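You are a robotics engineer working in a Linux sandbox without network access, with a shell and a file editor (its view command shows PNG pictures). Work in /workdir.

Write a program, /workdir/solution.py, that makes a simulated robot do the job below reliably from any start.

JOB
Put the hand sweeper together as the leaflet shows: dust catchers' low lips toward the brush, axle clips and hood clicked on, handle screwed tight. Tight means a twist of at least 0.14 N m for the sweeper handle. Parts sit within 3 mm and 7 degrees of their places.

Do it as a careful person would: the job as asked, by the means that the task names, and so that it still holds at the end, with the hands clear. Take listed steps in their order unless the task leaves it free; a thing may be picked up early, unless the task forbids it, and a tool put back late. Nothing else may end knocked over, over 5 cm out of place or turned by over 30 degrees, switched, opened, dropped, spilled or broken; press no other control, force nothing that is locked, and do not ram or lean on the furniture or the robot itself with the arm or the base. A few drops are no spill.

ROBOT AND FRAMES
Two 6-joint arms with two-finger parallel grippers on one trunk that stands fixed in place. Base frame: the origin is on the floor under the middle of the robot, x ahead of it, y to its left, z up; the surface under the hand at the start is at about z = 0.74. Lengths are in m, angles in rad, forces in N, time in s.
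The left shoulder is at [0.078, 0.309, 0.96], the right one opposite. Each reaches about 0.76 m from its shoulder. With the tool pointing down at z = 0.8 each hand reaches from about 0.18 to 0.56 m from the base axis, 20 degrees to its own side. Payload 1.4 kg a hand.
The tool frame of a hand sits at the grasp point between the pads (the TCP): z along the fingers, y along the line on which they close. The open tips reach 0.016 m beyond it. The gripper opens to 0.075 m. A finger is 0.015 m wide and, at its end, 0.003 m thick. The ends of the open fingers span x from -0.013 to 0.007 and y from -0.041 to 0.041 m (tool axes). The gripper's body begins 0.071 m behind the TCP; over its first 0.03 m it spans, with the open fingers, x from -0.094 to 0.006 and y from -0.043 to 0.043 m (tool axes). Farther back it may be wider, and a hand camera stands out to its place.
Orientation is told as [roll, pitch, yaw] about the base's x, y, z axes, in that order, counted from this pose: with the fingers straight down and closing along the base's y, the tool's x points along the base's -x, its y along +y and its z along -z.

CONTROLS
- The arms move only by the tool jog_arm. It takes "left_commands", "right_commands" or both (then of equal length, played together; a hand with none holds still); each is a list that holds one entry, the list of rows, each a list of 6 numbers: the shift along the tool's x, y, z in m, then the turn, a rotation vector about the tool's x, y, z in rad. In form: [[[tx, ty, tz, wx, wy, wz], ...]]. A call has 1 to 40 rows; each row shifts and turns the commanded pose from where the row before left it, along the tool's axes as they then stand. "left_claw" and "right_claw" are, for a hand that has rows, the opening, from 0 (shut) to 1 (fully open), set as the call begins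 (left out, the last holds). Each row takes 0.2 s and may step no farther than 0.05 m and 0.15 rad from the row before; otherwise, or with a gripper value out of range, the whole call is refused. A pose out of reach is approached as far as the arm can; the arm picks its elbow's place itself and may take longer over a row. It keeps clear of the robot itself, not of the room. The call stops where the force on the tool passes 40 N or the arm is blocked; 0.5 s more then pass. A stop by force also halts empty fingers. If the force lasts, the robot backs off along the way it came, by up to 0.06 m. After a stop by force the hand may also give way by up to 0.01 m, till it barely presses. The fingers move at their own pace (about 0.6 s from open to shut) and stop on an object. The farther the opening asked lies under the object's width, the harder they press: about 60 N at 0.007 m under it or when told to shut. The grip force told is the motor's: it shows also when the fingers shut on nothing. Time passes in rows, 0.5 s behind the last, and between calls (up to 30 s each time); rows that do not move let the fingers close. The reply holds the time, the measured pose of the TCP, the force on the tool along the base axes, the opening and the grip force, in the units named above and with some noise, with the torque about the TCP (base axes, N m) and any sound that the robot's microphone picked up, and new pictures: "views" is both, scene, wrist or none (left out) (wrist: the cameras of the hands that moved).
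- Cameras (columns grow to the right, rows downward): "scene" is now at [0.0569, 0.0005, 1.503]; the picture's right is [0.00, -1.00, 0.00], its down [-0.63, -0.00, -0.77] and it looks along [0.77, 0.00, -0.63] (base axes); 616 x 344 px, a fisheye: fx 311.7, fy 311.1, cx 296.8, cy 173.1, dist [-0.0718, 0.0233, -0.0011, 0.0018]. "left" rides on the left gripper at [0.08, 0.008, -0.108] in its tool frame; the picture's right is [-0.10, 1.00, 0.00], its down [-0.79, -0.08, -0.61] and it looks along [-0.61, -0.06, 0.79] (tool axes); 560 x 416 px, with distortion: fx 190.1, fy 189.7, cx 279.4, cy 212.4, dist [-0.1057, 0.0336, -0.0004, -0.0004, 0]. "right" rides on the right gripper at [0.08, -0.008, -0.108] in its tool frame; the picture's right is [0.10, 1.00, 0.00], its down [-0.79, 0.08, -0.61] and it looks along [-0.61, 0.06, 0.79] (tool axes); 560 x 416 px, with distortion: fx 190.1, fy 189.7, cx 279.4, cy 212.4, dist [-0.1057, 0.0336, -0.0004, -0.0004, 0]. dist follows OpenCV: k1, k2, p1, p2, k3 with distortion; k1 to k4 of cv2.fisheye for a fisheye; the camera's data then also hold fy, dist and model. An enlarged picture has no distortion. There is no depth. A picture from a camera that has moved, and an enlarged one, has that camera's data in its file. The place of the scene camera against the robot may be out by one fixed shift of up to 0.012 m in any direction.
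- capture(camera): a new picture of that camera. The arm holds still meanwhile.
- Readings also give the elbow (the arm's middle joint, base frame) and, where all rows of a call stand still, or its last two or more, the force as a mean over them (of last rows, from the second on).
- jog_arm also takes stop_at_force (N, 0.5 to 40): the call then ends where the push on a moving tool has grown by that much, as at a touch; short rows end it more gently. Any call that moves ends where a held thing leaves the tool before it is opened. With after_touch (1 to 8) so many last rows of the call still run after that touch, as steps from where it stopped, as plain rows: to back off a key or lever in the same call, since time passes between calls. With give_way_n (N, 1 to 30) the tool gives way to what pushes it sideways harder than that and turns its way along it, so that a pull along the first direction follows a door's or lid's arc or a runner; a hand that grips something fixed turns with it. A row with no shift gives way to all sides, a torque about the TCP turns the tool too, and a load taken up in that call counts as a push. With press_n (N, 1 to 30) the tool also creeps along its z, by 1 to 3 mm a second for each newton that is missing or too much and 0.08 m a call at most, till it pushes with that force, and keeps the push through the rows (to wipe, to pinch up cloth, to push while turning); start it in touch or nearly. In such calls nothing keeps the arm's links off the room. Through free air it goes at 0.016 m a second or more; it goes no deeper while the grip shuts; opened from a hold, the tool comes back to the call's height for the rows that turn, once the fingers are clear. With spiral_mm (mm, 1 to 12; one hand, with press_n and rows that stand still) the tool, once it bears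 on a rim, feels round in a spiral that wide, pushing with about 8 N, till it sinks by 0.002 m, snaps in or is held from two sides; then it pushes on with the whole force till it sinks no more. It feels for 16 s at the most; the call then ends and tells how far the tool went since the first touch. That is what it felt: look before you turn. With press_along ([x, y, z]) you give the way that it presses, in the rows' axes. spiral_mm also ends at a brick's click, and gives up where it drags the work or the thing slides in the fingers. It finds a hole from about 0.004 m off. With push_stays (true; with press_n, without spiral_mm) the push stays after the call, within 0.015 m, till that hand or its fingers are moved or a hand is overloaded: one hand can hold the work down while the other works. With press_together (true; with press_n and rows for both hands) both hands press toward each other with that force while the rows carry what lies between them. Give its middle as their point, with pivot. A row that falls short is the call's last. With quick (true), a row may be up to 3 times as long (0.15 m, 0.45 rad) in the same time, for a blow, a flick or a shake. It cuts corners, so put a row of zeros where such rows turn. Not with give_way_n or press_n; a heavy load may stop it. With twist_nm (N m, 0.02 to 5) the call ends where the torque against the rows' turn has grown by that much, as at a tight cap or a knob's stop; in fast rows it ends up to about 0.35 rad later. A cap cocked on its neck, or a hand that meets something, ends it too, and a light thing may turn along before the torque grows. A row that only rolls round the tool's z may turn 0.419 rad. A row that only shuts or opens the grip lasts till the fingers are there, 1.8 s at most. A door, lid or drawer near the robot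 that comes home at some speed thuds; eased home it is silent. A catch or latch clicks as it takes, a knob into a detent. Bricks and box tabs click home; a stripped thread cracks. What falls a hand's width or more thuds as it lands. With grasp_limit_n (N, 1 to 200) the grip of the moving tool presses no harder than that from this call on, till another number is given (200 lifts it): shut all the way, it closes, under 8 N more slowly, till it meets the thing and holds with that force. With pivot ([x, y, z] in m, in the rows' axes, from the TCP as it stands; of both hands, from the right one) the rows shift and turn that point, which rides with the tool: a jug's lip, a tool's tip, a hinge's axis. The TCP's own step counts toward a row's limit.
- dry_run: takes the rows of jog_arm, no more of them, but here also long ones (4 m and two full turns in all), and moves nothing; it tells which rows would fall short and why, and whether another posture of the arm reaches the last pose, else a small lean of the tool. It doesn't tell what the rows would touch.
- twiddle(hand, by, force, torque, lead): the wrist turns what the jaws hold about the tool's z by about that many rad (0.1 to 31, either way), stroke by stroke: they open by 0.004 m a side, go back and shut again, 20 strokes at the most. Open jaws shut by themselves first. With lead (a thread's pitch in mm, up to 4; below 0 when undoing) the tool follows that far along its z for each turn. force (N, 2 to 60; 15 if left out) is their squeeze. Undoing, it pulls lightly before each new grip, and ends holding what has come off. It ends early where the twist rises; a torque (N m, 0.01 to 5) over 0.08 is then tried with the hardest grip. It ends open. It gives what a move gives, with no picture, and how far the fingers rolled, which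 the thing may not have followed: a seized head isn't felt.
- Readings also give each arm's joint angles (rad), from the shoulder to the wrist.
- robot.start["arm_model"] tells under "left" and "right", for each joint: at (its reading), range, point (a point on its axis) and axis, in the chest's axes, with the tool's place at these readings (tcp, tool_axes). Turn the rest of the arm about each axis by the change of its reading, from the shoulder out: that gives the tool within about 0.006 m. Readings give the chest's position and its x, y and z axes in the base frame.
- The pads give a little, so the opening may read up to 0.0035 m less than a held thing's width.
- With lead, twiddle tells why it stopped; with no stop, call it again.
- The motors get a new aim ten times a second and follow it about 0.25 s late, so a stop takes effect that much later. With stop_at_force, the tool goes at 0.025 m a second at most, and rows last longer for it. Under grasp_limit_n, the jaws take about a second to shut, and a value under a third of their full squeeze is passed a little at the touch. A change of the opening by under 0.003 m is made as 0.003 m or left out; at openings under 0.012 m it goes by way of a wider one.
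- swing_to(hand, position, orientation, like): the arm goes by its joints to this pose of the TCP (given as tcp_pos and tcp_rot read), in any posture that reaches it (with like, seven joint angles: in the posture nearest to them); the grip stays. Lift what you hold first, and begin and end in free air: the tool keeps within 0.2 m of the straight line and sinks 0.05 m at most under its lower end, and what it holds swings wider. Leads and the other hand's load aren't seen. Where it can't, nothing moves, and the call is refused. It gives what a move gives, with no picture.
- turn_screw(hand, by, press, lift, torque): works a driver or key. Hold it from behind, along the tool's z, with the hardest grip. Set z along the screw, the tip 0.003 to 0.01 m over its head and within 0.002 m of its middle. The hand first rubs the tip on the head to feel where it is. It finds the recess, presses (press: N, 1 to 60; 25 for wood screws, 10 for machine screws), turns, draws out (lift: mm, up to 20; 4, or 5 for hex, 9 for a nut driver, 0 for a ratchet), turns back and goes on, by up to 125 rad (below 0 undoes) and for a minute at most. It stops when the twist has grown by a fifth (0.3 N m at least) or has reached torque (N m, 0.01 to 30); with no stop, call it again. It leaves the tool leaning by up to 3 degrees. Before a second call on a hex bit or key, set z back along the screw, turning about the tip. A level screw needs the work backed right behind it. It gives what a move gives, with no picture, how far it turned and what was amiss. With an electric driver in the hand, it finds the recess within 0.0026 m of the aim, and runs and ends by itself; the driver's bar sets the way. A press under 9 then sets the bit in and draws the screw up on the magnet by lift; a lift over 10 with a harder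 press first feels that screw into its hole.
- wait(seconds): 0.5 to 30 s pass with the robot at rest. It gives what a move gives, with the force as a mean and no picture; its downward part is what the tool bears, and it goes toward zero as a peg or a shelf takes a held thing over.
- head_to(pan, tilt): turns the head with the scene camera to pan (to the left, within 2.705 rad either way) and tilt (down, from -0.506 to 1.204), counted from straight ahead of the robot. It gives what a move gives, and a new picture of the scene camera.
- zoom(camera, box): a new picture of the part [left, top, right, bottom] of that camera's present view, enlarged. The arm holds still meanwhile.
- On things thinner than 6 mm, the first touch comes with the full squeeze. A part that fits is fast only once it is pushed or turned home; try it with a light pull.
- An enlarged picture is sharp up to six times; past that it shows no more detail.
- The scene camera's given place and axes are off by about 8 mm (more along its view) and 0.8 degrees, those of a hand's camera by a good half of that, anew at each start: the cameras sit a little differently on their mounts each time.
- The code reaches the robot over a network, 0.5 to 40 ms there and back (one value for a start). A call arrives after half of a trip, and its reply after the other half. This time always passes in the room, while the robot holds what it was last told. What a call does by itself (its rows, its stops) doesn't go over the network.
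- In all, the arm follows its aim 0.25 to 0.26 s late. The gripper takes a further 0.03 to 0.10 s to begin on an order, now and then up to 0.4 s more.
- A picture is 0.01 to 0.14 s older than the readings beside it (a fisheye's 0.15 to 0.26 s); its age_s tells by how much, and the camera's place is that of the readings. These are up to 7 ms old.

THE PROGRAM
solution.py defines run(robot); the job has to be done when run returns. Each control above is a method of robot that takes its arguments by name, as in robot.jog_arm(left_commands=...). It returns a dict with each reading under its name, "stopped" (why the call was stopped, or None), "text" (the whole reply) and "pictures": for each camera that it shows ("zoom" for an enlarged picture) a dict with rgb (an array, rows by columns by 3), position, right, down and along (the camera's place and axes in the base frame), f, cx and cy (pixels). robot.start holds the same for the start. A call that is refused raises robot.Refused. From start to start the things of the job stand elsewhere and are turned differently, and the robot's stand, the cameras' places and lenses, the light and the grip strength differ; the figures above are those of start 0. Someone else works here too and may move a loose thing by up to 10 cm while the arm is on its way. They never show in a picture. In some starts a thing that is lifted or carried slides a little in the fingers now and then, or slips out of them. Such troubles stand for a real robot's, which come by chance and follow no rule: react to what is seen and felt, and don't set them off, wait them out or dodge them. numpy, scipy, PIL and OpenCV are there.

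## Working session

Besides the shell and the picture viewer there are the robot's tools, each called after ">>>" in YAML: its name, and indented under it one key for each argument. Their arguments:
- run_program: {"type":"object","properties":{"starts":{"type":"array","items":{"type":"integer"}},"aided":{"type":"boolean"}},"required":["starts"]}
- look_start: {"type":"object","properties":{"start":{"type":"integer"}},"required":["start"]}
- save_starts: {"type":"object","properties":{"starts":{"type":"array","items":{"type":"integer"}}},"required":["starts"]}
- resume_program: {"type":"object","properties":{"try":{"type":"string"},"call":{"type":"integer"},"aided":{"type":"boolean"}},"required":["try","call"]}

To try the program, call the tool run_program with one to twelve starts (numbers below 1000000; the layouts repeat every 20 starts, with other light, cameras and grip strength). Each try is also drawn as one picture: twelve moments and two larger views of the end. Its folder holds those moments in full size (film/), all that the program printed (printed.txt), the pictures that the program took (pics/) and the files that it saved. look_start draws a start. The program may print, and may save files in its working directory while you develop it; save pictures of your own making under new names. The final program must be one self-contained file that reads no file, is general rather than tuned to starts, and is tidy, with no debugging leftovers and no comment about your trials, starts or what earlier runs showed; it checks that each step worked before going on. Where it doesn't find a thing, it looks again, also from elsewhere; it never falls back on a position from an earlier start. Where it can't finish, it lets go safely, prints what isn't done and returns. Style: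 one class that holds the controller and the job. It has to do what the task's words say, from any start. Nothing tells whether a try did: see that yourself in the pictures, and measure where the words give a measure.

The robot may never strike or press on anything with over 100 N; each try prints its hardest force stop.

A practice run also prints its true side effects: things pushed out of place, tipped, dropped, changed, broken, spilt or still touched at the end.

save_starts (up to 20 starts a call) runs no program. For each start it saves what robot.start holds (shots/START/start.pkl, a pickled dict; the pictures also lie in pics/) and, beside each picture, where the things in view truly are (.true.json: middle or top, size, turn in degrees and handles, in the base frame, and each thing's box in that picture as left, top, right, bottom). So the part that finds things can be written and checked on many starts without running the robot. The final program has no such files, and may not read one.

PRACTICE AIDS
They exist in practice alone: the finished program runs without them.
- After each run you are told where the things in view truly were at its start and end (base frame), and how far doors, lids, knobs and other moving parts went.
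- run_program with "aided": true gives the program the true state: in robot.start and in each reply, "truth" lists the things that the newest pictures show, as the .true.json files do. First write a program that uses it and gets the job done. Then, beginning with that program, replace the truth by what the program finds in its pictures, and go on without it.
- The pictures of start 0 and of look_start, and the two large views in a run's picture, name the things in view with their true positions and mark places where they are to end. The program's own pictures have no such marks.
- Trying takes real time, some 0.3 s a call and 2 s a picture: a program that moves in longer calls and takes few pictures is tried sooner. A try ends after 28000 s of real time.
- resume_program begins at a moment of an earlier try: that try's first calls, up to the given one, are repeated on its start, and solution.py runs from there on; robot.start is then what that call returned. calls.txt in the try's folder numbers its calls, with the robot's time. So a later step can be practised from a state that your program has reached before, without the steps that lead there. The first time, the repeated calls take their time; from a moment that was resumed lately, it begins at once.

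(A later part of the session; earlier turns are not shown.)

```bash
cd /workdir; sed -n 451,900p src/d_job.py
```

```text
        for cost, place in sorted(choices, key=lambda choice: choice[0])[:4]:
            if cost < 6 and all(self.room(way.arm, place @ way.hold.tool, 60, 20, alone=True) > 15
                                for way in (giver, taker)):
                return cost, place
        return None

    def route(self, part, starts, ends):
        """The cheapest way from one of starts to one of ends, by one hand or from hand to hand, or None."""
        routes = [SimpleNamespace(cost=start.cost + end.cost, first=start, then='put', place=end.place)
                  for start in starts for end in ends if start.arm is end.arm and start.hold is end.hold]
        pairs = sorted(((start.cost + end.cost + 8, start, end) for start in starts for end in ends
                        if start.arm is not end.arm), key=lambda pair: pair[0])
        for cost, start, end in pairs[:60]:
            if any(route.cost < cost for route in routes):
                break
            met = self.meeting(part, start, end)
            if met:
                routes.append(SimpleNamespace(cost=cost + met[0], first=start, then='pass', place=met[1], taker=end))
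        return min(routes, key=lambda route: route.cost, default=None)

    def free_places(self, part, lies):
        """Poses in which a part can be laid on the bare board, the nearest first."""
        found = []
        for lie in lies:
            for yaw in range(0, 360, 30):
                for x, y in itertools.product(range(-120, 121, 40), range(-360, 361, 36)):
                    place = shifted(turned(lie, yaw * Z), (x, y, 0))
                    found.append((norm(place[:2, 3] - part.pose[:2, 3]) + 2 * abs(x + 60), yaw, place))
        bodies, used = self.bodies(part), collections.Counter()
        for _, yaw, place in sorted(found, key=lambda item: item[0]):
            feet = carry(place, part.form.dots) * [1, 1, 0] + 12 * Z
            slot = yaw, round(place[2, 1]), round(place[1, 3] / 150)
            if (not used[slot] and (np.abs(feet[:, :2]) < (158, 400)).all()
                    and clearance(bodies, feet, np.full(len(feet), 10.0), 1) > 0):
                used[slot] += 1
                yield place

    def way_to_pull(self, part):
        """The easiest way to get the shut fingertips onto the middle of a part, or None."""
        over = shifted(part.pose @ pose(part.form.middle), 100 * Z)[:3, 3]
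        touch, pairs = over - Z * min(cast([(part.form, part.pose)], over, -Z[None])[0][0], 100), []
        bodies, dots = self.bodies(part), carry(part.pose, part.form.dots) + 3 * Z
        strokes = [length * turn(yaw * Z) @ -X for length in (45, 30, 18) for yaw in (0, -35, 35, -70, 70)]
        stroke = max(strokes, key=lambda stroke: -stroke[0] * (0.2 + 0.8 * all(
            clearance(bodies, dots + share * stroke, np.zeros(len(dots)), 1) > 0 for share in (0.3, 0.6, 1))))
        for arm, aside, tilt, roll in itertools.product(self.arms, (-20, 0, 20), (25, 35, 45, 52), range(-90, 91, 45)):
            out = unit((touch - carry(inverse(self.board), first_joint(arm.side))) * [1, 1, 0])
            axes = turn((math.degrees(math.atan2(out[1], out[0])) + aside) * Z) @ turn(-tilt * Y) @ turn(roll * Z) @ DOWN
            tool = pose(touch + Z * (np.abs(axes[2, :2]) @ [FINGER_FRONT, FINGER_CUTS[0, 2]]) - 16 * axes[:, 2], axes)
            pairs.append((arm, SimpleNamespace(tool=inverse(part.pose) @ tool, way=-part.pose[2, :3], width=-JAW_PLAY,
                                               cost=(tilt + abs(aside)) / 30, stroke=stroke,
                                               onward=[pose(stroke @ part.pose[:3, :3])])))
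        return min(self.ways(part, part.pose, pairs), key=lambda way: way.cost, default=None)

    def plan(self, part, goal):
        """The cheapest route of a part to its goal, if need be with a stop on the board."""
        sort = part.kind
        pairs = [(arm, hold) for arm in self.arms for hold in sort.holds]
        held = [(arm, altered(arm.hold, tool=inverse(arm.grip))) for arm in self.arms if arm.load is part]
        starts = [SimpleNamespace(arm=arm, hold=hold, cost=0) for arm, hold in held] or [
            way for twin in (sort.twins if sort is HANDLE or sort.spin and not part.stands else [pose()])
            for way in self.ways(part, part.pose @ twin, pairs)]
        place = shifted(self.frame.pose @ goal, sort.drop * Z)
        ends = [end for twin in sort.twins
                for end in self.ways(part, place @ twin, [pair for pair in pairs + held if pair[1].final])]
        routes = list(filter(None, [self.route(part, starts, ends)]))
        if starts and not (routes and routes[0].cost < 25):
            for place in itertools.islice(self.free_places(part, sort.flat), 80):
                lay = min(((start.cost + way.cost, start) for start in starts
                           for way in self.ways(part, place, [(start.arm, start.hold)])),
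                          key=lambda pair: pair[0], default=None)
                onward = lay and self.route(part, self.ways(part, place, pairs), ends)
                if onward:
                    routes.append(SimpleNamespace(cost=lay[0] + onward.cost + 10, first=lay[1], then='lay', place=place))
                if len(routes) > 8:
                    break
        if not (held or part.stands or any(route.cost < PULLING_COST for route in routes)):
            routes += [SimpleNamespace(cost=PULLING_COST + way.cost, first=way, then='pull', place=part.pose)
                       for way in filter(None, [self.way_to_pull(part)])]
        return min(routes, key=lambda route: route.cost, default=None)

    # ------------------------------------------------------------ handling

    def close_in(self, arm, part, hold):
        """Bring the open fingers round a part by sight."""
        self.park(self.other(arm))
        if arm.astray:
            self.park(arm)
        part.failed[arm.side, id(hold)] += 2
        opening, planned = hold.width + JAW_PLAY, part.pose
        tool, table = part.pose @ hold.tool, self.sensitivity(arm)[:3]
        wary = 3 * math.sqrt(np.trace(table @ self.doubt @ table.T))
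        above = shifted(tool, -20 * part.pose[:3, :3] @ hold.way + 25 * Z)
        while self.room(arm, above, opening, 60, alone=True) < min(wary + 12, 45) and above[2, 3] < 200:
            above = shifted(above, 10 * Z)
        self.travel(arm, above, opening=opening)
        self.find_again(self.look(arm, part), part)
        part.pose = upright(part.kind, part.pose, planned[:3, 2])
        moved_by = gap(planned, part.pose)
        if norm(moved_by[:3]) > 15 or norm(moved_by[3:]) > 12:
            raise Setback(f'the {part.kind.name} lies otherwise than it seemed')
        for _ in range(3):
            back = -24 * part.pose[:3, :3] @ hold.way
            self.move(arm, shifted(part.pose @ hold.tool, back), 0.5)
            view = self.look(arm, part)
            if not self.refit(view, part, 2, 2):
                self.find_again(view, part)
            part.pose = upright(part.kind, part.pose, planned[:3, 2])
            if norm(gap(self.where(arm), shifted(part.pose @ hold.tool, back))[:3]) < 4:
                break
        self.move(arm, part.pose @ hold.tool, 0.15, free=False)
        if gap(self.where(arm), part.pose @ hold.tool)[2] < -3:
            self.shift(arm, back)
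            raise Setback(f'the fingers do not get down to the {part.kind.name}')

    def pick(self, arm, part, hold):
        self.close_in(arm, part, hold)
        self.grip(arm, part, hold, part.pose)
        self.shift(arm, 30 * Z)
        self.check_load(arm, self.look(arm, part), 2)

    def pull(self, arm, part, hold):
        """Press the shut fingertips on a part and draw it nearer."""
        self.close_in(arm, part, hold)
        arm.push = PULLING_PUSH
        self.drive(arm, [arm.goal], free=False)
        self.shift(arm, hold.stroke, 0.15)
        arm.push, part.pose = 0, shifted(part.pose, 0.8 * hold.stroke)
        self.shift(arm, 40 * Z)
        self.find_again(self.look(arm, part), part)

    def grip(self, arm, part, hold, place):
        """Shut the fingers on a part. They centre it and square it to themselves."""
        grip = inverse(self.where(arm)) @ place
        self.set_jaws(arm, 0, grasp_limit_n=200)
        if not holds(arm, hold):
            self.set_jaws(arm, hold.width + JAW_PLAY)
            self.shift(arm, -35 * place[:3, :3] @ hold.way)
            raise Setback(f'the fingers missed the {part.kind.name}')
        closing, pad = grip[:3, :3] @ hold.tool[:3, 1], carry(grip @ hold.tool, PAD)
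        arm.grip = shifted(turned(grip, np.degrees(np.cross(closing, Y)), pad), -pad[1] * Y)
        arm.load, arm.hold, arm.unseen, part.goal, part.stands = part, hold, 0, None, False
        self.note_pose(arm, arm.told)

    def check_load(self, arm, view, slack=1.0):
        """See and feel that the load is still there."""
        arm.unseen = 0 if holds(arm, arm.hold) and self.refit_load(view, arm, slack) else arm.unseen + 1
        if not holds(arm, arm.hold) or arm.unseen > 2:
            arm.unsure = True
            raise Setback(f'the {arm.load.kind.name} is not in the fingers as it was')

    def let_go(self, arm, play=9):
        """Take the strain off the joints, then open the fingers."""
        arm.load, arm.push, arm.goal, arm.lead = None, 0, arm.joints, np.zeros(6)
        self.send(arm, [joints_of(arm.side, arm.told)[0]])
        self.set_jaws(arm, max(arm.hold.width + play, 13), 2)

    def hand_over(self, giver, place, taker, hold):
        """Hold the load up for the other hand, which closes in on it by sight."""
        part = giver.load
        self.travel(giver, place @ inverse(giver.grip), pace=0.7)
        self.check_load(giver, self.look(giver, part))
        self.travel(taker, shifted(part.pose @ hold.tool, -75 * part.pose[:3, :3] @ hold.way),
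                    opening=hold.width + JAW_PLAY)
        error = np.eye(4)
        for spread, back in ((5, 26), (2, 22), (1.5, 0)):
            view = self.look(taker, part)
            fit = fit_part(view, part.kind, error @ part.pose, self.bodies(part), spread, spread)
            if fit.share < 0.5:
                raise Setback(f'the {taker.side} hand does not see the {part.kind.name}')
            error = fit.pose @ inverse(part.pose)
            self.move(taker, shifted(fit.pose @ hold.tool, -back * fit.pose[:3, :3] @ hold.way), 0.4 if back else 0.15)
        self.grip(taker, part, hold, fit.pose)
        self.let_go(giver, JAW_PLAY)
        self.shift(giver, -60 * part.pose[:3, :3] @ giver.hold.way, 0.4)
        self.park(giver)
        self.check_load(taker, self.look(taker, part), 2)

    def lay_down(self, arm, place):
        part = arm.load
        self.travel(arm, shifted(place, 25 * Z) @ inverse(arm.grip), pace=0.7)
        self.check_load(arm, self.look(arm, part))
        self.move(arm, shifted(place, -Z) @ inverse(arm.grip), 0.15, free=False)
        self.let_go(arm)
        part.pose = place
        self.shift(arm, 35 * Z)

    def line_up(self, arm, goal):
        """Hold the load just over a pose in the frame, by sight."""
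        above = shifted(goal, (arm.load.kind.entry + 10) * Z)
        for _ in range(5):
            self.move(arm, self.frame.pose @ above @ inverse(arm.grip), 0.3)
            view = self.look(arm, arm.load)
            self.refit_frame(view)
            self.check_load(arm, view, 0.5)
            miss = gap(arm.load.pose, self.frame.pose @ above)
            if view.sure and norm(miss[:2]) < 2.5 and miss[2] < 3 and norm(miss[3:]) < 1.3:
                break
        if not view.sure:
            raise Setback('the frame is not seen well enough')
        self.square_up(arm, self.frame.pose @ above)

    def sink(self, arm, place):
        """Lower the load into the frame in stages, pushing lightly where it sticks. Tells whether it got there."""
        sort = arm.load.kind
        for height in (7, 4, 1.5):
            self.glide(arm, shifted(place, (sort.entry + height) * Z))
        for height in [*np.arange(sort.entry - 3, sort.drop + 2, -6), sort.drop - 1]:
            self.glide(arm, shifted(place, height * Z))
            deep_enough = place[2, 3] + height + 3.5
            if arm.load.pose[2, 3] > deep_enough:
                arm.push = SEATING_PUSH
                self.drive(arm, [arm.goal] * 2, free=False)
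                if arm.load.pose[2, 3] > deep_enough:
                    return False
        return holds(arm, arm.hold)

    def clicked(self):
        return 'snap' in self.heard or 'click' in self.heard

    def press(self, arm):
        """Push the load straight down, harder and harder, till it clicks."""
        start, per_newton, push = arm.joints, give(arm.side, arm.joints, arm.grip[:3, 3], -1), 8
        while not self.clicked() and push < 50 and norm(arm.force) < 37 and holds(arm, arm.hold):
            push += min(6, 38.5 - norm(arm.force))
            with contextlib.suppress(Setback):  # A hard push may count as being blocked, which ends it.
                self.send(arm, [start + push * per_newton] * 2)
        if norm(gap(arm.aim, arm.told)[:3]) > 20:
            with contextlib.suppress(Setback):
                self.send(arm, [start + share * push * per_newton for share in (0.6, 0.3, 0.1, 0)])
        arm.goal, arm.lead = start, np.zeros(6)

    def fit_in(self, arm, place):
        """Sink the load into its place, and click it on or start its thread if it is so made. Tells whether it went."""
        sort, self.heard = arm.load.kind, ''
        there = self.sink(arm, place)
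        if there and sort.clicks and not self.clicked():
            self.press(arm)
        if there and sort is HANDLE:
            arm.push = THREAD_PUSH
            self.swing(arm, self.where(arm), np.arange(-5, -FIRST_TURN - 1, -5), 0.5)
            there = arm.load.pose[2, 3] < place[2, 3] + sort.drop + 4
        return self.clicked() if sort.clicks else there

    def swing(self, arm, tool, yaws, pace):
        """Take the hand round the boss, through a tool pose turned by each of yaws."""
        path = [self.joints_for(arm, turned(tool, yaw * Z, self.frame.pose[:3, 3])) for yaw in yaws]
        self.drive(arm, path, pace, free=False)

    def put(self, arm, place, goal):
        """Bring the load to its place in the frame, let go, and see that it sits."""
        part, sort = arm.load, arm.load.kind
        seat = inverse(self.frame.pose) @ shifted(place, -sort.drop * Z)
        self.travel(arm, shifted(self.frame.pose @ seat, (sort.entry + 20) * Z) @ inverse(arm.grip), pace=0.7)
        self.check_load(arm, self.look(arm, part))
        asides, along = list(ASIDES), 0
        for _ in ASIDES:
            aimed = shifted(seat, asides[0] + along * Y)
            self.line_up(arm, aimed)
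            before = arm.load.pose
            if self.fit_in(arm, self.frame.pose @ aimed):
                break
            roll = gap(before, arm.load.pose)[3]
            if sort in (CATCHER, COMB) and abs(roll) > 0.5:  # The higher end has landed on a clip.
                along -= 0.6 * np.sign(roll)
            else:
                asides.pop(0)
            arm.push = 0
            self.move(arm, shifted(self.frame.pose @ seat, (sort.entry + 20) * Z) @ inverse(arm.grip))
            if arm.astray:
                raise Setback(f'the {sort.name} does not click on')
        else:
            arm.unsure = True
            raise Setback(f'the {sort.name} catches on the frame')
        self.let_go(arm)
        part.pose, part.goal = shifted(self.frame.pose @ seat, sort.drop * Z * (sort is HANDLE)), goal
        self.shift(arm, -45 * self.where(arm)[:3, 2] if sort is HANDLE else 36 * Z)
        if not sort.clicks:
            self.check_seat(arm, part)

    def check_seat(self, arm, part):
        """See that a fitted part sits in its place, if need be from a second point; if not, it is loose again."""
        for step in (None, 20 * Z + 15 * Y):
            if step is not None:
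                self.shift(arm, step, 0.4)
            view = self.look(arm, part)
            near, far = (fit_part(view, part.kind, part.pose, self.bodies(part), *spread)
                         for spread in ((0.7, 1), (4, 6)))
            if near.share > 0.3 and (far.share < max(near.share + 0.12, 0.6) or sits(part.kind, far.pose, part.pose)):
                if near.share > 0.6 and part.kind is CATCHER:
                    part.pose = shifted(part.pose, np.clip(gap(part.pose, near.pose)[:3], -1.1, 1.1) * [0.5, 1, 0])
                return
        seat, goal, part.pose, part.goal = part.pose, part.goal, far.pose, None
        self.find_again(view, part)
        if not sits(part.kind, part.pose, seat):
            raise Setback(f'the {part.kind.name} does not sit in its place')
        part.pose, part.goal = seat, goal

    def advance(self, sort, goal):
        """The next step in taking a part of this kind to a goal in the frame. Tells whether it is there."""
        loose = [arm.load for arm in self.arms if arm.load] or [
            part for part in self.parts if part.kind is sort and part.goal is None and part.pose is not None]
        in_the_way = [part for part in loose if (np.abs(gap(self.frame.pose, part.pose)[:2]) < (76, 110)).all()]
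        routes = [(route, part) for part in in_the_way or loose[:2] for route in [self.plan(part, goal)] if route]
        if not routes:
            for arm in self.arms:
                arm.unsure = bool(arm.load)
            for part in loose:
                part.pose = part.pose if part.stands or any(arm.load is part for arm in self.arms) else None
            raise Setback(f'no {sort.name} is found within reach')
        route, part = min(routes, key=lambda pair: pair[0].cost)
        arm = route.first.arm
        if route.then == 'pull':
            self.pull(arm, part, route.first.hold)
        elif arm.load is None:
            part.pose = route.first.place
            self.pick(arm, part, route.first.hold)
        elif route.then == 'pass':
            self.hand_over(arm, route.place, route.taker.arm, route.taker.hold)
        elif route.then == 'lay':
            self.lay_down(arm, route.place)
        else:
            self.put(arm, route.place, goal)
        return part.goal is goal

    def widest_stroke(self, part):
        """The arm, the hold and the yaws, clockwise from above, of the widest easy stroke on the standing handle."""
        yaws, choices = np.arange(170, -171, -10), []
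        for arm, hold in itertools.product(self.arms, [altered(hold, onward=[]) for hold in HANDLE.holds if hold.final]):
            costs = [min([way.cost for way in self.ways(part, shifted(self.frame.pose @ part.goal, 3 * Z)
                                                        @ pose(axes=turn(yaw * Z)), [(arm, hold)])], default=99)
                     for yaw in yaws]
            choices += [(max(costs[first:first + count]) - 0.8 * count, arm, hold, yaws[first:first + count])
                        for count in range(3, 14) for first in range(len(yaws) - count)]
        cost, *stroke = min(choices, key=lambda choice: choice[0])
        if cost > 50:
            raise Setback('no hand can turn the handle')
        return stroke

    def tighten(self, part):
        """Screw the handle down stroke by stroke, with a grip that slips at a safe twist. Tells whether it is tight."""
        arm, hold, yaws = self.widest_stroke(part)
        arm.hold = hold
        self.park(self.other(arm))
        tool = shifted(self.frame.pose @ part.goal, 3 * Z) @ arm.hold.tool
        first = turned(tool, yaws[0] * Z, self.frame.pose[:3, 3])
        self.travel(arm, shifted(first, -55 * first[:3, 2]), opening=arm.hold.width + JAW_PLAY)
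        for back in (25, 0):
            self.look(arm, part)
            self.move(arm, shifted(first, -back * first[:3, 2]), 0.3)
        squeeze, stiff = THREAD_SQUEEZE, 0
        for _ in range(1800 // (yaws[0] - yaws[-1])):
            self.set_jaws(arm, 0, 1, grasp_limit_n=squeeze)
            if not holds(arm, arm.hold):
                raise Setback('the fingers missed the handle')
            arm.push = THREAD_PUSH
            self.swing(arm, tool, yaws[1:], 0.9)
            twist = arm.twist
            self.let_go(arm, JAW_PLAY)
            seen = self.refit(self.look(arm, part), part, (0.5, 0.5, 2), 0.5)
            height = (inverse(self.frame.pose @ part.goal) @ part.pose)[2, 3]
            stiff = stiff + 1 if twist > TIGHT + FREE_TWIST else 0
            if twist > 2 * TIGHT + FREE_TWIST and (height < 1.2 if seen else stiff > 1):
                self.shift(arm, -55 * self.where(arm)[:3, 2], 0.4)
                return True
            if stiff or seen and height < 0.3:
                squeeze = min(squeeze + 7, THREAD_SQUEEZE + 14)
            self.swing(arm, tool, yaws[-2::-1], 1.2)
        raise Setback('the handle does not come tight')

    def recover(self):
        """Get back to a known state: empty hands clear, a doubtful load put down, and lost parts found."""
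        for arm in self.arms:
            arm.push = 0
            if arm.load and (arm.unsure or not holds(arm, arm.hold)):
                part, arm.unsure = arm.load, False
                if arm.opening > 1:
                    self.set_down(arm)
                arm.load, part.pose = None, None
        for arm in self.arms:
            if not arm.parked and (arm.astray or not arm.load):
                self.shift(arm, 40 * (Z if arm.load else -self.where(arm)[:3, 2]), 0.4)
                self.park(arm)
        if any(part.pose is None for part in self.parts) and not any(arm.load for arm in self.arms):
            self.search()

    def set_down(self, arm):
        """Lower a load onto the bare board, as it would lie or else as it hangs, and let go."""
        part, hold = arm.load, altered(arm.hold, tool=inverse(arm.grip))
        hanging = shifted(pose(axes=part.pose[:3, :3]), -Z * (part.form.dots @ part.pose[2, :3]).min())
        for lies in (part.kind.flat, [hanging]):
            for place in self.free_places(part, lies):
                if self.ways(part, place, [(arm, hold)]):
                    self.travel(arm, shifted(place, 40 * Z) @ hold.tool, pace=0.7)
                    self.move(arm, place @ hold.tool, 0.15, free=False)
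                    self.let_go(arm, 20)
                    self.shift(arm, 40 * Z)
                    return
        raise Setback(f'there is no place to put the {part.kind.name} down')

    def insist(self, step, *details):
        """Repeat a step till it tells that it is done, recovering from setbacks."""
        setbacks, shaken = 0, False
        for _ in range(30):
            try:
                if shaken:
                    self.recover()
                shaken = False
                if step(*details):
                    return
            except Setback:
                setbacks, shaken = setbacks + 1, True
                if setbacks > MOST_SETBACKS:
                    raise
        raise Setback('the steps lead nowhere')

    def get_ready(self):
        self.spot_missing(self.survey(first=True))
        for arm in self.arms:
            self.find_mount(arm)
        for arm in (self.right, self.left):
            self.scout(arm, 50, 190)
        return True

    def assemble(self):
        for sort in LEAFLET:
            for goal in sort.goals:
                if not any(part.goal is goal for part in self.parts):
                    self.insist(self.advance, sort, goal)
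        self.insist(self.tighten, next(part for part in self.parts if part.kind is HANDLE))

    def run(self):
        try:
            self.insist(self.get_ready)
            self.assemble()
            print('The sweeper is put together.')
        except (Setback, self.robot.Refused) as trouble:
            left = [part.kind.name for part in self.parts if part.goal is None] or ['tightening the handle']
            print(f"Not done: {', '.join(left)} ({trouble}).")
        for arm in self.arms:
            try:
                if arm.load:
                    self.set_down(arm)
                self.park(arm)
            except (Setback, self.robot.Refused) as trouble:
                print(f'The {arm.side} hand is not clear: {trouble}.')
```

```bash
cd /workdir; cat src/c_vision.py
```

```text
# ---------------------------------------------------------------- pictures

FACET = 4.5


def view_of(picture):
    """A picture with its lens and the camera's pose as the robot reports it."""
    axes = np.array([picture['right'], picture['down'], picture['along']], float).T
    told = pose(np.array(picture['position']) * 1000, Rotation.from_matrix(axes).as_matrix())
    rgb = np.asarray(picture['rgb'], np.float32)
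    return SimpleNamespace(
        rgb=rgb, size=np.array(rgb.shape[1::-1]), told=told, pose=told,
        focal=np.array([picture['f'], picture.get('fy', picture['f'])]),
        centre=np.array([picture['cx'], picture['cy']]),
        model=picture.get('model'), dist=picture.get('dist'), hidden_by=[])


def to_pixels(view, local):
    """Pixels of points given in the camera's axes."""
    flat = local[..., :2] / np.maximum(local[..., 2:], 1e-3)
    r2, k = (flat ** 2).sum(-1, keepdims=True), view.dist
    if view.model == 'fisheye':
        r = np.sqrt(r2) + 1e-9
        t = np.arctan(r)
        flat = flat * t / r * (1 + k[0] * t ** 2 + k[1] * t ** 4 + k[2] * t ** 6 + k[3] * t ** 8)
    elif view.model:
        mixed = 2 * flat[..., :1] * flat[..., 1:] * [k[2], k[3]] + (r2 + 2 * flat ** 2) * [k[3], k[2]]
        flat = flat * (1 + k[0] * r2 + k[1] * r2 ** 2 + k[4] * r2 ** 3) + mixed
    return flat * view.focal + view.centre


def pixels_of(view, points):
    return to_pixels(view, carry(inverse(view.pose), points))


def inside(view, pixels, margin=3):
    return ((pixels >= margin) & (pixels <= view.size - 1 - margin)).all(-1)


def colours_at(image, pixels):
    flat = pixels.reshape(-1, 2).astype(np.float32)
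    count = len(flat)
    flat = np.resize(flat, (count // 1024 + 1, 1024, 2))
    found = cv2.remap(image, flat, None, cv2.INTER_LINEAR, borderMode=cv2.BORDER_REPLICATE)
    return found.reshape(-1, image.shape[2])[:count].reshape(pixels.shape[:-1] + (image.shape[2],))


def colour_changes(paint, normal):
    """Two changes of colour to expect between pairs of surfaces, as shares of their brightness.

    The first holds in even light. The second tells vivid paints from others by hue, whatever the light,
    and lets steel gleam before whatever lies beyond the board.
    """
    plain = PAINTS[paint]
    shaded = plain * (0.58 + 0.42 * normal[..., 2:])
    even = by_hue = shaded[1] - shaded[0]
    for own, sign in ((0, -1), (1, 1)):
        other, vivid = unit(plain[1 - own]), np.isin(paint[own], VIVID)[:, None]
        hue = plain[own] - (plain[own] * other).sum(1, keepdims=True) * other
        by_hue = np.where(vivid, sign * 1.5 * hue, by_hue)
        even = np.where(vivid & (paint[0] == paint[1])[:, None], 0.6 * even, even)
    shiny = (paint == STEEL) & (paint[::-1] == TABLE)
    by_hue = np.where(shiny.any(0)[:, None], np.where(shiny[1], 1, -1)[:, None] * (1.3 * PAINTS[STEEL] - PAINTS[TABLE]), by_hue)
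    return np.stack([even, by_hue], 1) / (np.linalg.norm(shaded.sum(0), axis=1) / 2 + 40)[:, None, None]


def edge_samples(view, bodies, others, spacing=5.0, most=1500):
    """Points on the visible edges of bodies, with the change of colour expected across each."""
    eye, found = view.pose[:3, 3], []
    for form, place in bodies:
        a, b = carry(place, form.edges[:, 0]), carry(place, form.edges[:, 1])
        front = np.einsum('ekc,ec->ek', form.edges[:, 2:] @ place[:3, :3].T, eye - a) > 0
        wanted = np.where(form.smooth, front[:, 0] != front[:, 1], front.any(1))
        counts = np.linalg.norm(np.cross(unit(a - eye), unit(b - eye)), axis=1) * view.focal[0] / spacing
        counts = (counts + np.arange(len(a)) * 0.618 % 1).astype(int) * wanted
        edge = np.repeat(np.arange(len(a)), counts)
        share = (np.arange(len(edge)) - (np.cumsum(counts) - counts)[edge] + 0.5) / counts[edge]
        found.append(np.c_[a[edge] + share[:, None] * (b - a)[edge], unit(b - a)[edge],
                           np.where(form.smooth[edge], FACET, 0.5)])
    found = np.concatenate(found)
    local = carry(inverse(view.pose), found[:, :3])
    found = found[(local[:, 2] > 0.4 * np.linalg.norm(local, axis=1)) & inside(view, to_pixels(view, local))]
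    if len(found) > 3 * most:
        found = found[np.linspace(0, len(found) - 1, 3 * most).astype(int)]
    points, along = found[:, :3], found[:, 3:6]
    distance, sight = np.linalg.norm(points - eye, axis=1), unit(points - eye)
    aside = unit(np.cross(sight, along)) / view.focal[0]
    count = len(points)
    depth, normal, paint, _ = cast(list(bodies) + list(others), eye,
                                   unit(np.concatenate([sight + k * aside for k in (-0.1, 0.1, -1.5, 1.5)])))
    depth, paint, normal = depth.reshape(4, count), paint.reshape(4, count), normal.reshape(4, count, 3)
    change, beyond = colour_changes(paint[:2], normal[:2]), colour_changes(paint[2:], normal[2:])
    contrast = np.linalg.norm(change, axis=2).max(1)
    wide = (beyond * unit(change)).sum(2).max(1) > 0.6 * contrast
    good = ((np.abs(depth[:2].min(0) - distance) < found[:, 6] + distance / view.focal[0]) & (contrast > 0.12)
            & wide & (paint != UNKNOWN).all(0))
    pixels = pixels_of(view, points[good])
    tangent = unit(pixels_of(view, points[good] + 0.01 * along[good]) - pixels)
    across = tangent[:, ::-1] * [1, -1]
    across *= np.sign((across * (pixels_of(view, points[good] + aside[good]) - pixels)).sum(1))[:, None]
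    return SimpleNamespace(points=points[good], pixels=pixels, across=across, change=unit(change[good]),
                           weight=np.minimum(contrast[good] / 0.4, 1))


def edge_candidates(view, samples, reach, blur=0.8):
    """Offsets and strengths of the picture's edges along each sample's normal."""
    steps = np.arange(-reach - 1, reach + 1.01, 0.5)
    along = samples.across[:, ::-1] * [1, -1]
    line = samples.pixels[:, None] + steps[:, None] * samples.across[:, None]
    image = cv2.GaussianBlur(view.rgb, (0, 0), blur)
    colours = sum(colours_at(image, line + k * along[:, None]) for k in (-1.5, 0, 1.5)) / 3
    slope = np.einsum('nsc,nkc->nsk', colours[:, 2:] - colours[:, :-2], samples.change).max(2)
    left, mid, right = slope[:, :-2], slope[:, 1:-1], slope[:, 2:]
    relative = mid / (np.linalg.norm(colours[:, 2:-2], axis=2) + 40) * blur
    strength = np.where((mid > left) & (mid >= right) & (relative > 0.015),
                        relative / (np.abs(relative) + 0.06), 0)
    offset = steps[2:-2] + 0.25 * np.clip((left - right) / np.minimum(left - 2 * mid + right, -1e-6), -1, 1)
    best = np.argsort(-strength, axis=1)[:, :6]
    return np.take_along_axis(offset, best, 1), np.take_along_axis(strength, best, 1)


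def pixel_motion(view, points, pivot):
    """How the pixels of points move with a small shift and turn along the axes of pivot."""
    base, columns = pixels_of(view, points), []
    for k in range(6):
        nudge = pivot @ screw(np.eye(6)[k] * 0.01) @ inverse(pivot)
        columns.append((pixels_of(view, carry(nudge, points)) - base) / 0.01)
    return np.stack(columns, -1)


def moved(bodies, motion):
    return [(form, motion @ place) for form, place in bodies]


def rough_fit(view, bodies, others, pivot, spread, guesses=3):
    """Rigid motions of bodies, within spread, that lay their edges roughly on the picture's."""
    samples = edge_samples(view, bodies, others, 6.0)
    if len(samples.points) < 15:
        return [np.eye(4)]
    some = np.linspace(0, len(samples.points) - 1, min(len(samples.points), 350)).astype(int)
    motion = pixel_motion(view, samples.points[some], pivot) * spread
    flat = motion.reshape(-1, 6)
    sizes, ways = np.linalg.eigh(flat.T @ flat / len(some))
    sizes = np.sqrt(np.maximum(sizes, 1e-6))
    change = unit(samples.change[some].sum(1))
    wanted = (samples.across[some, :, None] * change[:, None]).reshape(-1, 6).astype(np.float32)
    chance = np.random.default_rng(0)
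    found, width = np.zeros((1, 6)), np.ones(6)
    for blur, count, keep in ((5, 4000, 30), (3.5, 2000, 20), (2.2, 1500, 12), (1.4, 1200, 12)):
        image = cv2.GaussianBlur(view.rgb, (0, 0), blur)
        scale = blur / 8 / (np.linalg.norm(image, axis=2, keepdims=True) + 40)
        slopes = np.dstack([cv2.Sobel(image, -1, 1, 0), cv2.Sobel(image, -1, 0, 1)]) * scale
        trials = np.r_[found, found[np.arange(count) % len(found)]
                       + (chance.normal(size=(count, 6)) * width) @ ways.T]
        at = np.rint(samples.pixels[some] + (trials @ flat.T).reshape(len(trials), -1, 2)).astype(int)
        at = np.clip(at, 0, view.size - 1)
        slope = np.einsum('knc,nc->kn', slopes[at[..., 1], at[..., 0]], wanted)
        score = (slope / (np.abs(slope) + 0.04)) @ samples.weight[some] / samples.weight[some].sum()
        order, found = np.argsort(0.002 * (trials ** 2).sum(1) - score), []
        for trial in trials[order[:400]]:
            if len(found) < keep and all(norm((trial - other) @ ways * sizes) > blur for other in found):
                found.append(trial)
        found, width = np.array(found), np.minimum(0.7, 0.5 * blur / sizes)
    return [pivot @ screw(trial * spread) @ inverse(pivot) for trial in found[:guesses]]


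def match(candidates, expected, width):
    """The likeliest edge for each sample, as its offset and a weight."""
    offset, strength = candidates
    worth = strength / (1 + ((offset - expected[:, None]) / width) ** 2) ** 2
    best = worth.argmax(1)[:, None]
    return np.take_along_axis(offset, best, 1)[:, 0], np.take_along_axis(worth, best, 1)[:, 0]


def fine_fit(views, bodies, others, pivot, spread, motion=np.eye(4), reaches=(6, 3), spacing=4.0):
    """The rigid motion of bodies that lays their edges on those of the pictures.

    spread is how far they may be from where they are given, along and about the axes of pivot.
    The result tells the motion, the share of the edges that were found, and the covariance that is left.
    """
    result = SimpleNamespace(motion=motion, share=0.0, count=0, doubt=np.diag(np.square(spread)))
    prior = np.diag(1 / np.square(spread))
    for reach in reaches:
        rows, weights, offsets, strengths = [], [], [], []
        for view in views:
            samples = edge_samples(view, moved(bodies, motion), others + view.hidden_by, spacing)
            if len(samples.points):
                rows.append(np.einsum('nck,nc->nk', pixel_motion(view, samples.points, motion @ pivot),
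                                      samples.across))
                offset, strength = edge_candidates(view, samples, reach)
                offsets.append(offset)
                strengths.append(strength)
                weights.append(samples.weight)
        if sum(map(len, rows)) < 8:
            return result
        rows, weights = np.concatenate(rows), np.concatenate(weights)
        candidates = np.concatenate(offsets), np.concatenate(strengths)
        so_far, step = screw_of(inverse(pivot) @ motion @ pivot), np.zeros(6)
        for width in np.geomspace(reach, 0.9, 9):
            offset, worth = match(candidates, rows @ step, width)
            weighted = rows.T * worth * weights / (1 + width)
            step = np.linalg.solve(weighted @ rows + prior, weighted @ offset - prior @ so_far)
        motion = screw(screw_of(motion @ pivot @ screw(step) @ inverse(pivot)))
        near = (np.abs(candidates[0] - (rows @ step)[:, None]) < 1.2) & (candidates[1] > 0.3)
        result = SimpleNamespace(motion=motion, share=near.any(1) @ weights / weights.sum(), count=len(rows),
                                 doubt=np.linalg.inv(weighted @ rows + prior))
    return result


def wide_fit(view, bodies, others, pivot, spread):
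    """The best fit from several rough guesses."""
    guesses = [np.eye(4)] + rough_fit(view, bodies, others + view.hidden_by, pivot, spread)
    best = max((fine_fit([view], bodies, others, pivot, spread, guess, (6,), 7.0) for guess in guesses),
               key=lambda fit: fit.share)
    return fine_fit([view], bodies, others, pivot, spread, best.motion, (5, 3))


def rays_of(view, pixels):
    """Directions, over the board, in which a camera sees these pixels."""
    flat = (pixels - view.centre) / view.focal
    for _ in range(12 if view.model else 0):
        flat = flat + (pixels - to_pixels(view, np.c_[flat, np.ones(len(flat))])) / view.focal
    return unit(np.c_[flat, np.ones(len(flat))]) @ view.pose[:3, :3].T


def tint(rgb):
    """Colour coordinates in which shade counts for little."""
    red, green, blue = np.moveaxis(np.log(np.asarray(rgb, float) + 8), -1, 0)
    return np.stack([1.5 * (red - green), blue - green, 0.3 * green], -1)


def paint_map(view, bodies, step):
    """For every step-th pixel: the paint seen there, and the place, paint and body that are expected."""
    grid = np.stack(np.meshgrid(*[np.arange(0, size, step) for size in view.size]), -1)
    rays = rays_of(view, grid.reshape(-1, 2))
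    depth, normal, paint, owner = cast(bodies + view.hidden_by, view.pose[:3, 3], rays)
    colours = cv2.GaussianBlur(view.rgb, (0, 0), 0.8)[::step, ::step].reshape(-1, 3)
    wood = (paint == WOOD) & (normal[:, 2] > 0.9)
    if wood.sum() > 200:
        colours = colours * PAINTS[WOOD] / np.median(colours[wood], axis=0)
    apart = np.linalg.norm(tint(colours)[:, None] - tint([rgb for _, rgb in PALETTE]), axis=2)
    size = grid.shape[:2]
    return SimpleNamespace(seen=np.array([paint for paint, _ in PALETTE])[apart.argmin(1)].reshape(size),
                           places=(view.pose[:3, 3] + depth[:, None] * rays).reshape(size + (3,)),
                           expected=paint.reshape(size), hidden=(owner >= len(bodies)).reshape(size))


def silhouette(view, form, place, step):
    """A body's outline, filled, at every step-th pixel, and where its upper left corner lies."""
    hulls = [cv2.convexHull((pixels_of(view, carry(place, corners)) / step).astype(np.float32))[:, 0]
             for corners in form.hulls]
    corner = np.floor(np.concatenate(hulls).min(0)) - 1
    image = np.zeros(np.clip(np.concatenate(hulls).max(0) - corner + 3, 1, 600).astype(int)[::-1], np.uint8)
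    for hull in hulls:
        cv2.fillConvexPoly(image, np.rint((hull - corner) * 16).astype(np.int32), 1, shift=4)
    return image.astype(np.float32), corner


def sightings(view, kind, bodies, step=3):
    """Poses, the likeliest first, in which a part of this kind would explain paint that bodies don't."""
    paints = paint_map(view, bodies, step)
    explained = cv2.dilate(np.isin(paints.expected, kind.paints).astype(np.uint8), np.ones((3, 3))) > 0
    open_ = ~explained & ~paints.hidden
    mask = np.isin(paints.seen, kind.paints) & open_ & (np.abs(paints.places[..., :2]) < SEARCHED).all(2)
    mask = cv2.morphologyEx(mask.astype(np.uint8), cv2.MORPH_OPEN, np.ones((2, 2)))
    votes = np.where(mask > 0, 1, np.where(open_, -0.7, 0)).astype(np.float32)
    count, blobs = cv2.connectedComponents(cv2.dilate(mask, np.ones((5, 5))))
    sizes = np.bincount(blobs[mask > 0], minlength=count)
    eye, found = view.pose[:3, 3], []
    for blob in np.argsort(-sizes)[:4]:
        if sizes[blob] < 12:
            break
        chosen = (blobs == blob) & (mask > 0)
        rows, columns = np.nonzero(chosen)
        middle = np.median(paints.places[chosen], axis=0)
        floor = max(middle[2], 0)
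        for lie in kind.lies + kind.leaning:
            for yaw in range(0, kind.period, 6):
                place = shifted(turned(lie, Z * yaw), [*middle[:2], floor])
                image, corner = silhouette(view, kind.form, place, step)
                high, wide = image.shape
                if image.sum() < 4:
                    continue
                window = np.pad(votes, ((high, high), (wide, wide)))[rows.min():rows.max() + 2 * high,
                                                                     columns.min():columns.max() + 2 * wide]
                _, score, _, at = cv2.minMaxLoc(cv2.matchTemplate(window, image, cv2.TM_CCORR))
                slide = (np.array(at) + [columns.min() - wide, rows.min() - high] - corner) * step
                ray = rays_of(view, pixels_of(view, place[None, :3, 3]) + slide)[0]
                place[:3, 3] = eye + ray * (place[2, 3] - eye[2]) / min(ray[2], -0.05)
                found.append((score / math.sqrt(image.sum()), score / image.sum(), place))
    return [place for _, cover, place in sorted(found, key=lambda item: -item[0]) if cover > 0.25]


def rested(view, form, place, bodies):
    """A pose slid along the line of sight till the body lies on the others."""
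    up = view.pose[:3, 3] - place[:3, 3]
    up /= up[2]
    place = shifted(place, up * (TABLE_TOP - carry(place, form.dots)[:, 2].min()))
    for _ in range(45):
        if clearance(bodies, carry(place, form.dots), np.zeros(len(form.dots)), 1) > -2.5:
            break
        place = shifted(place, 2 * up)
    return place


def weighed(fit, place, bonus=0.0):
    fit.pose, fit.worth = fit.motion @ place, (fit.share + bonus) * min(fit.count, 400) ** 0.2
    return fit


def fit_part(view, kind, place, bodies, shift, tilt):
    """A part's pose in a picture, from a guess that may be out by shift mm and, about its own axes, tilt degrees."""
    spread = np.r_[np.broadcast_to(shift, 3), np.broadcast_to(tilt, 3)].astype(float)
    if kind.spin is not None:
        spread[3 + kind.spin] = 0.01
    return weighed(wide_fit(view, [(kind.form, place)], bodies, place, spread), place)


def laid_flat(view, kind, place):
    """The pose, on the same line of sight, in which a part would lie flat on the board or the table."""
    place = upright(kind, place)
    lie = max(kind.lies, key=lambda lie: lie[2, :3] @ place[2, :3])
    (a, b), (c, d) = place[:2, :3] @ lie[:2, :3].T
    middle, eye = carry(place, kind.form.middle), view.pose[:3, 3]
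    lie = turned(lie, Z * math.degrees(math.atan2(c - b, a + d)))
    height = carry(lie, kind.form.middle)[2] + TABLE_TOP * (np.abs(middle[:2]) > BOARD_HALF).any()
    return shifted(lie, eye + (middle - eye) * (height - eye[2]) / (middle[2] - eye[2]) - carry(lie, kind.form.middle))


def fit_loose(view, kind, place, bodies, spread):
    """The best fit of a loose part: lying flat, which is likelier, or leaning on something."""
    fits, tried = [fit_part(view, kind, place, bodies, spread, (*kind.lean, spread))], []
    for flat in (laid_flat(view, kind, guess) for guess in (fits[0].pose, place)):
        if all(norm(gap(flat, other)) > 2 for other in tried):
            tried.append(flat)
            fit = wide_fit(view, [(kind.form, flat)], bodies, pose(flat[:3, 3]), [spread, spread, .4, .7, .7, spread])
            dots = carry(fit.motion @ flat, kind.form.dots)
            fits.append(weighed(fit, flat, 0.07 if clearance(bodies, dots, np.zeros(len(dots)), 1) > -2 else -0.1))
    return max(fits, key=lambda fit: fit.worth)


def spot(view, kind, bodies):
    """The best fit of a part of this kind that is in the picture and not among bodies, or None."""
    tried, fits = [], []
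    for place in sightings(view, kind, bodies)[:60]:
        if len(tried) < 6 and all(norm(gap(place, b)[:3]) > 12 or norm(gap(place, b)[3:]) > 14 for b in tried):
            tried.append(place)
            fits.append(fit_loose(view, kind, rested(view, kind.form, place, bodies), bodies, 3.5))
    for fit in sorted(fits, key=lambda fit: -fit.worth)[:2]:
        fits.append(fit_loose(view, kind, fit.pose, bodies, 3))
    return max(fits, key=lambda fit: fit.worth, default=None)
```

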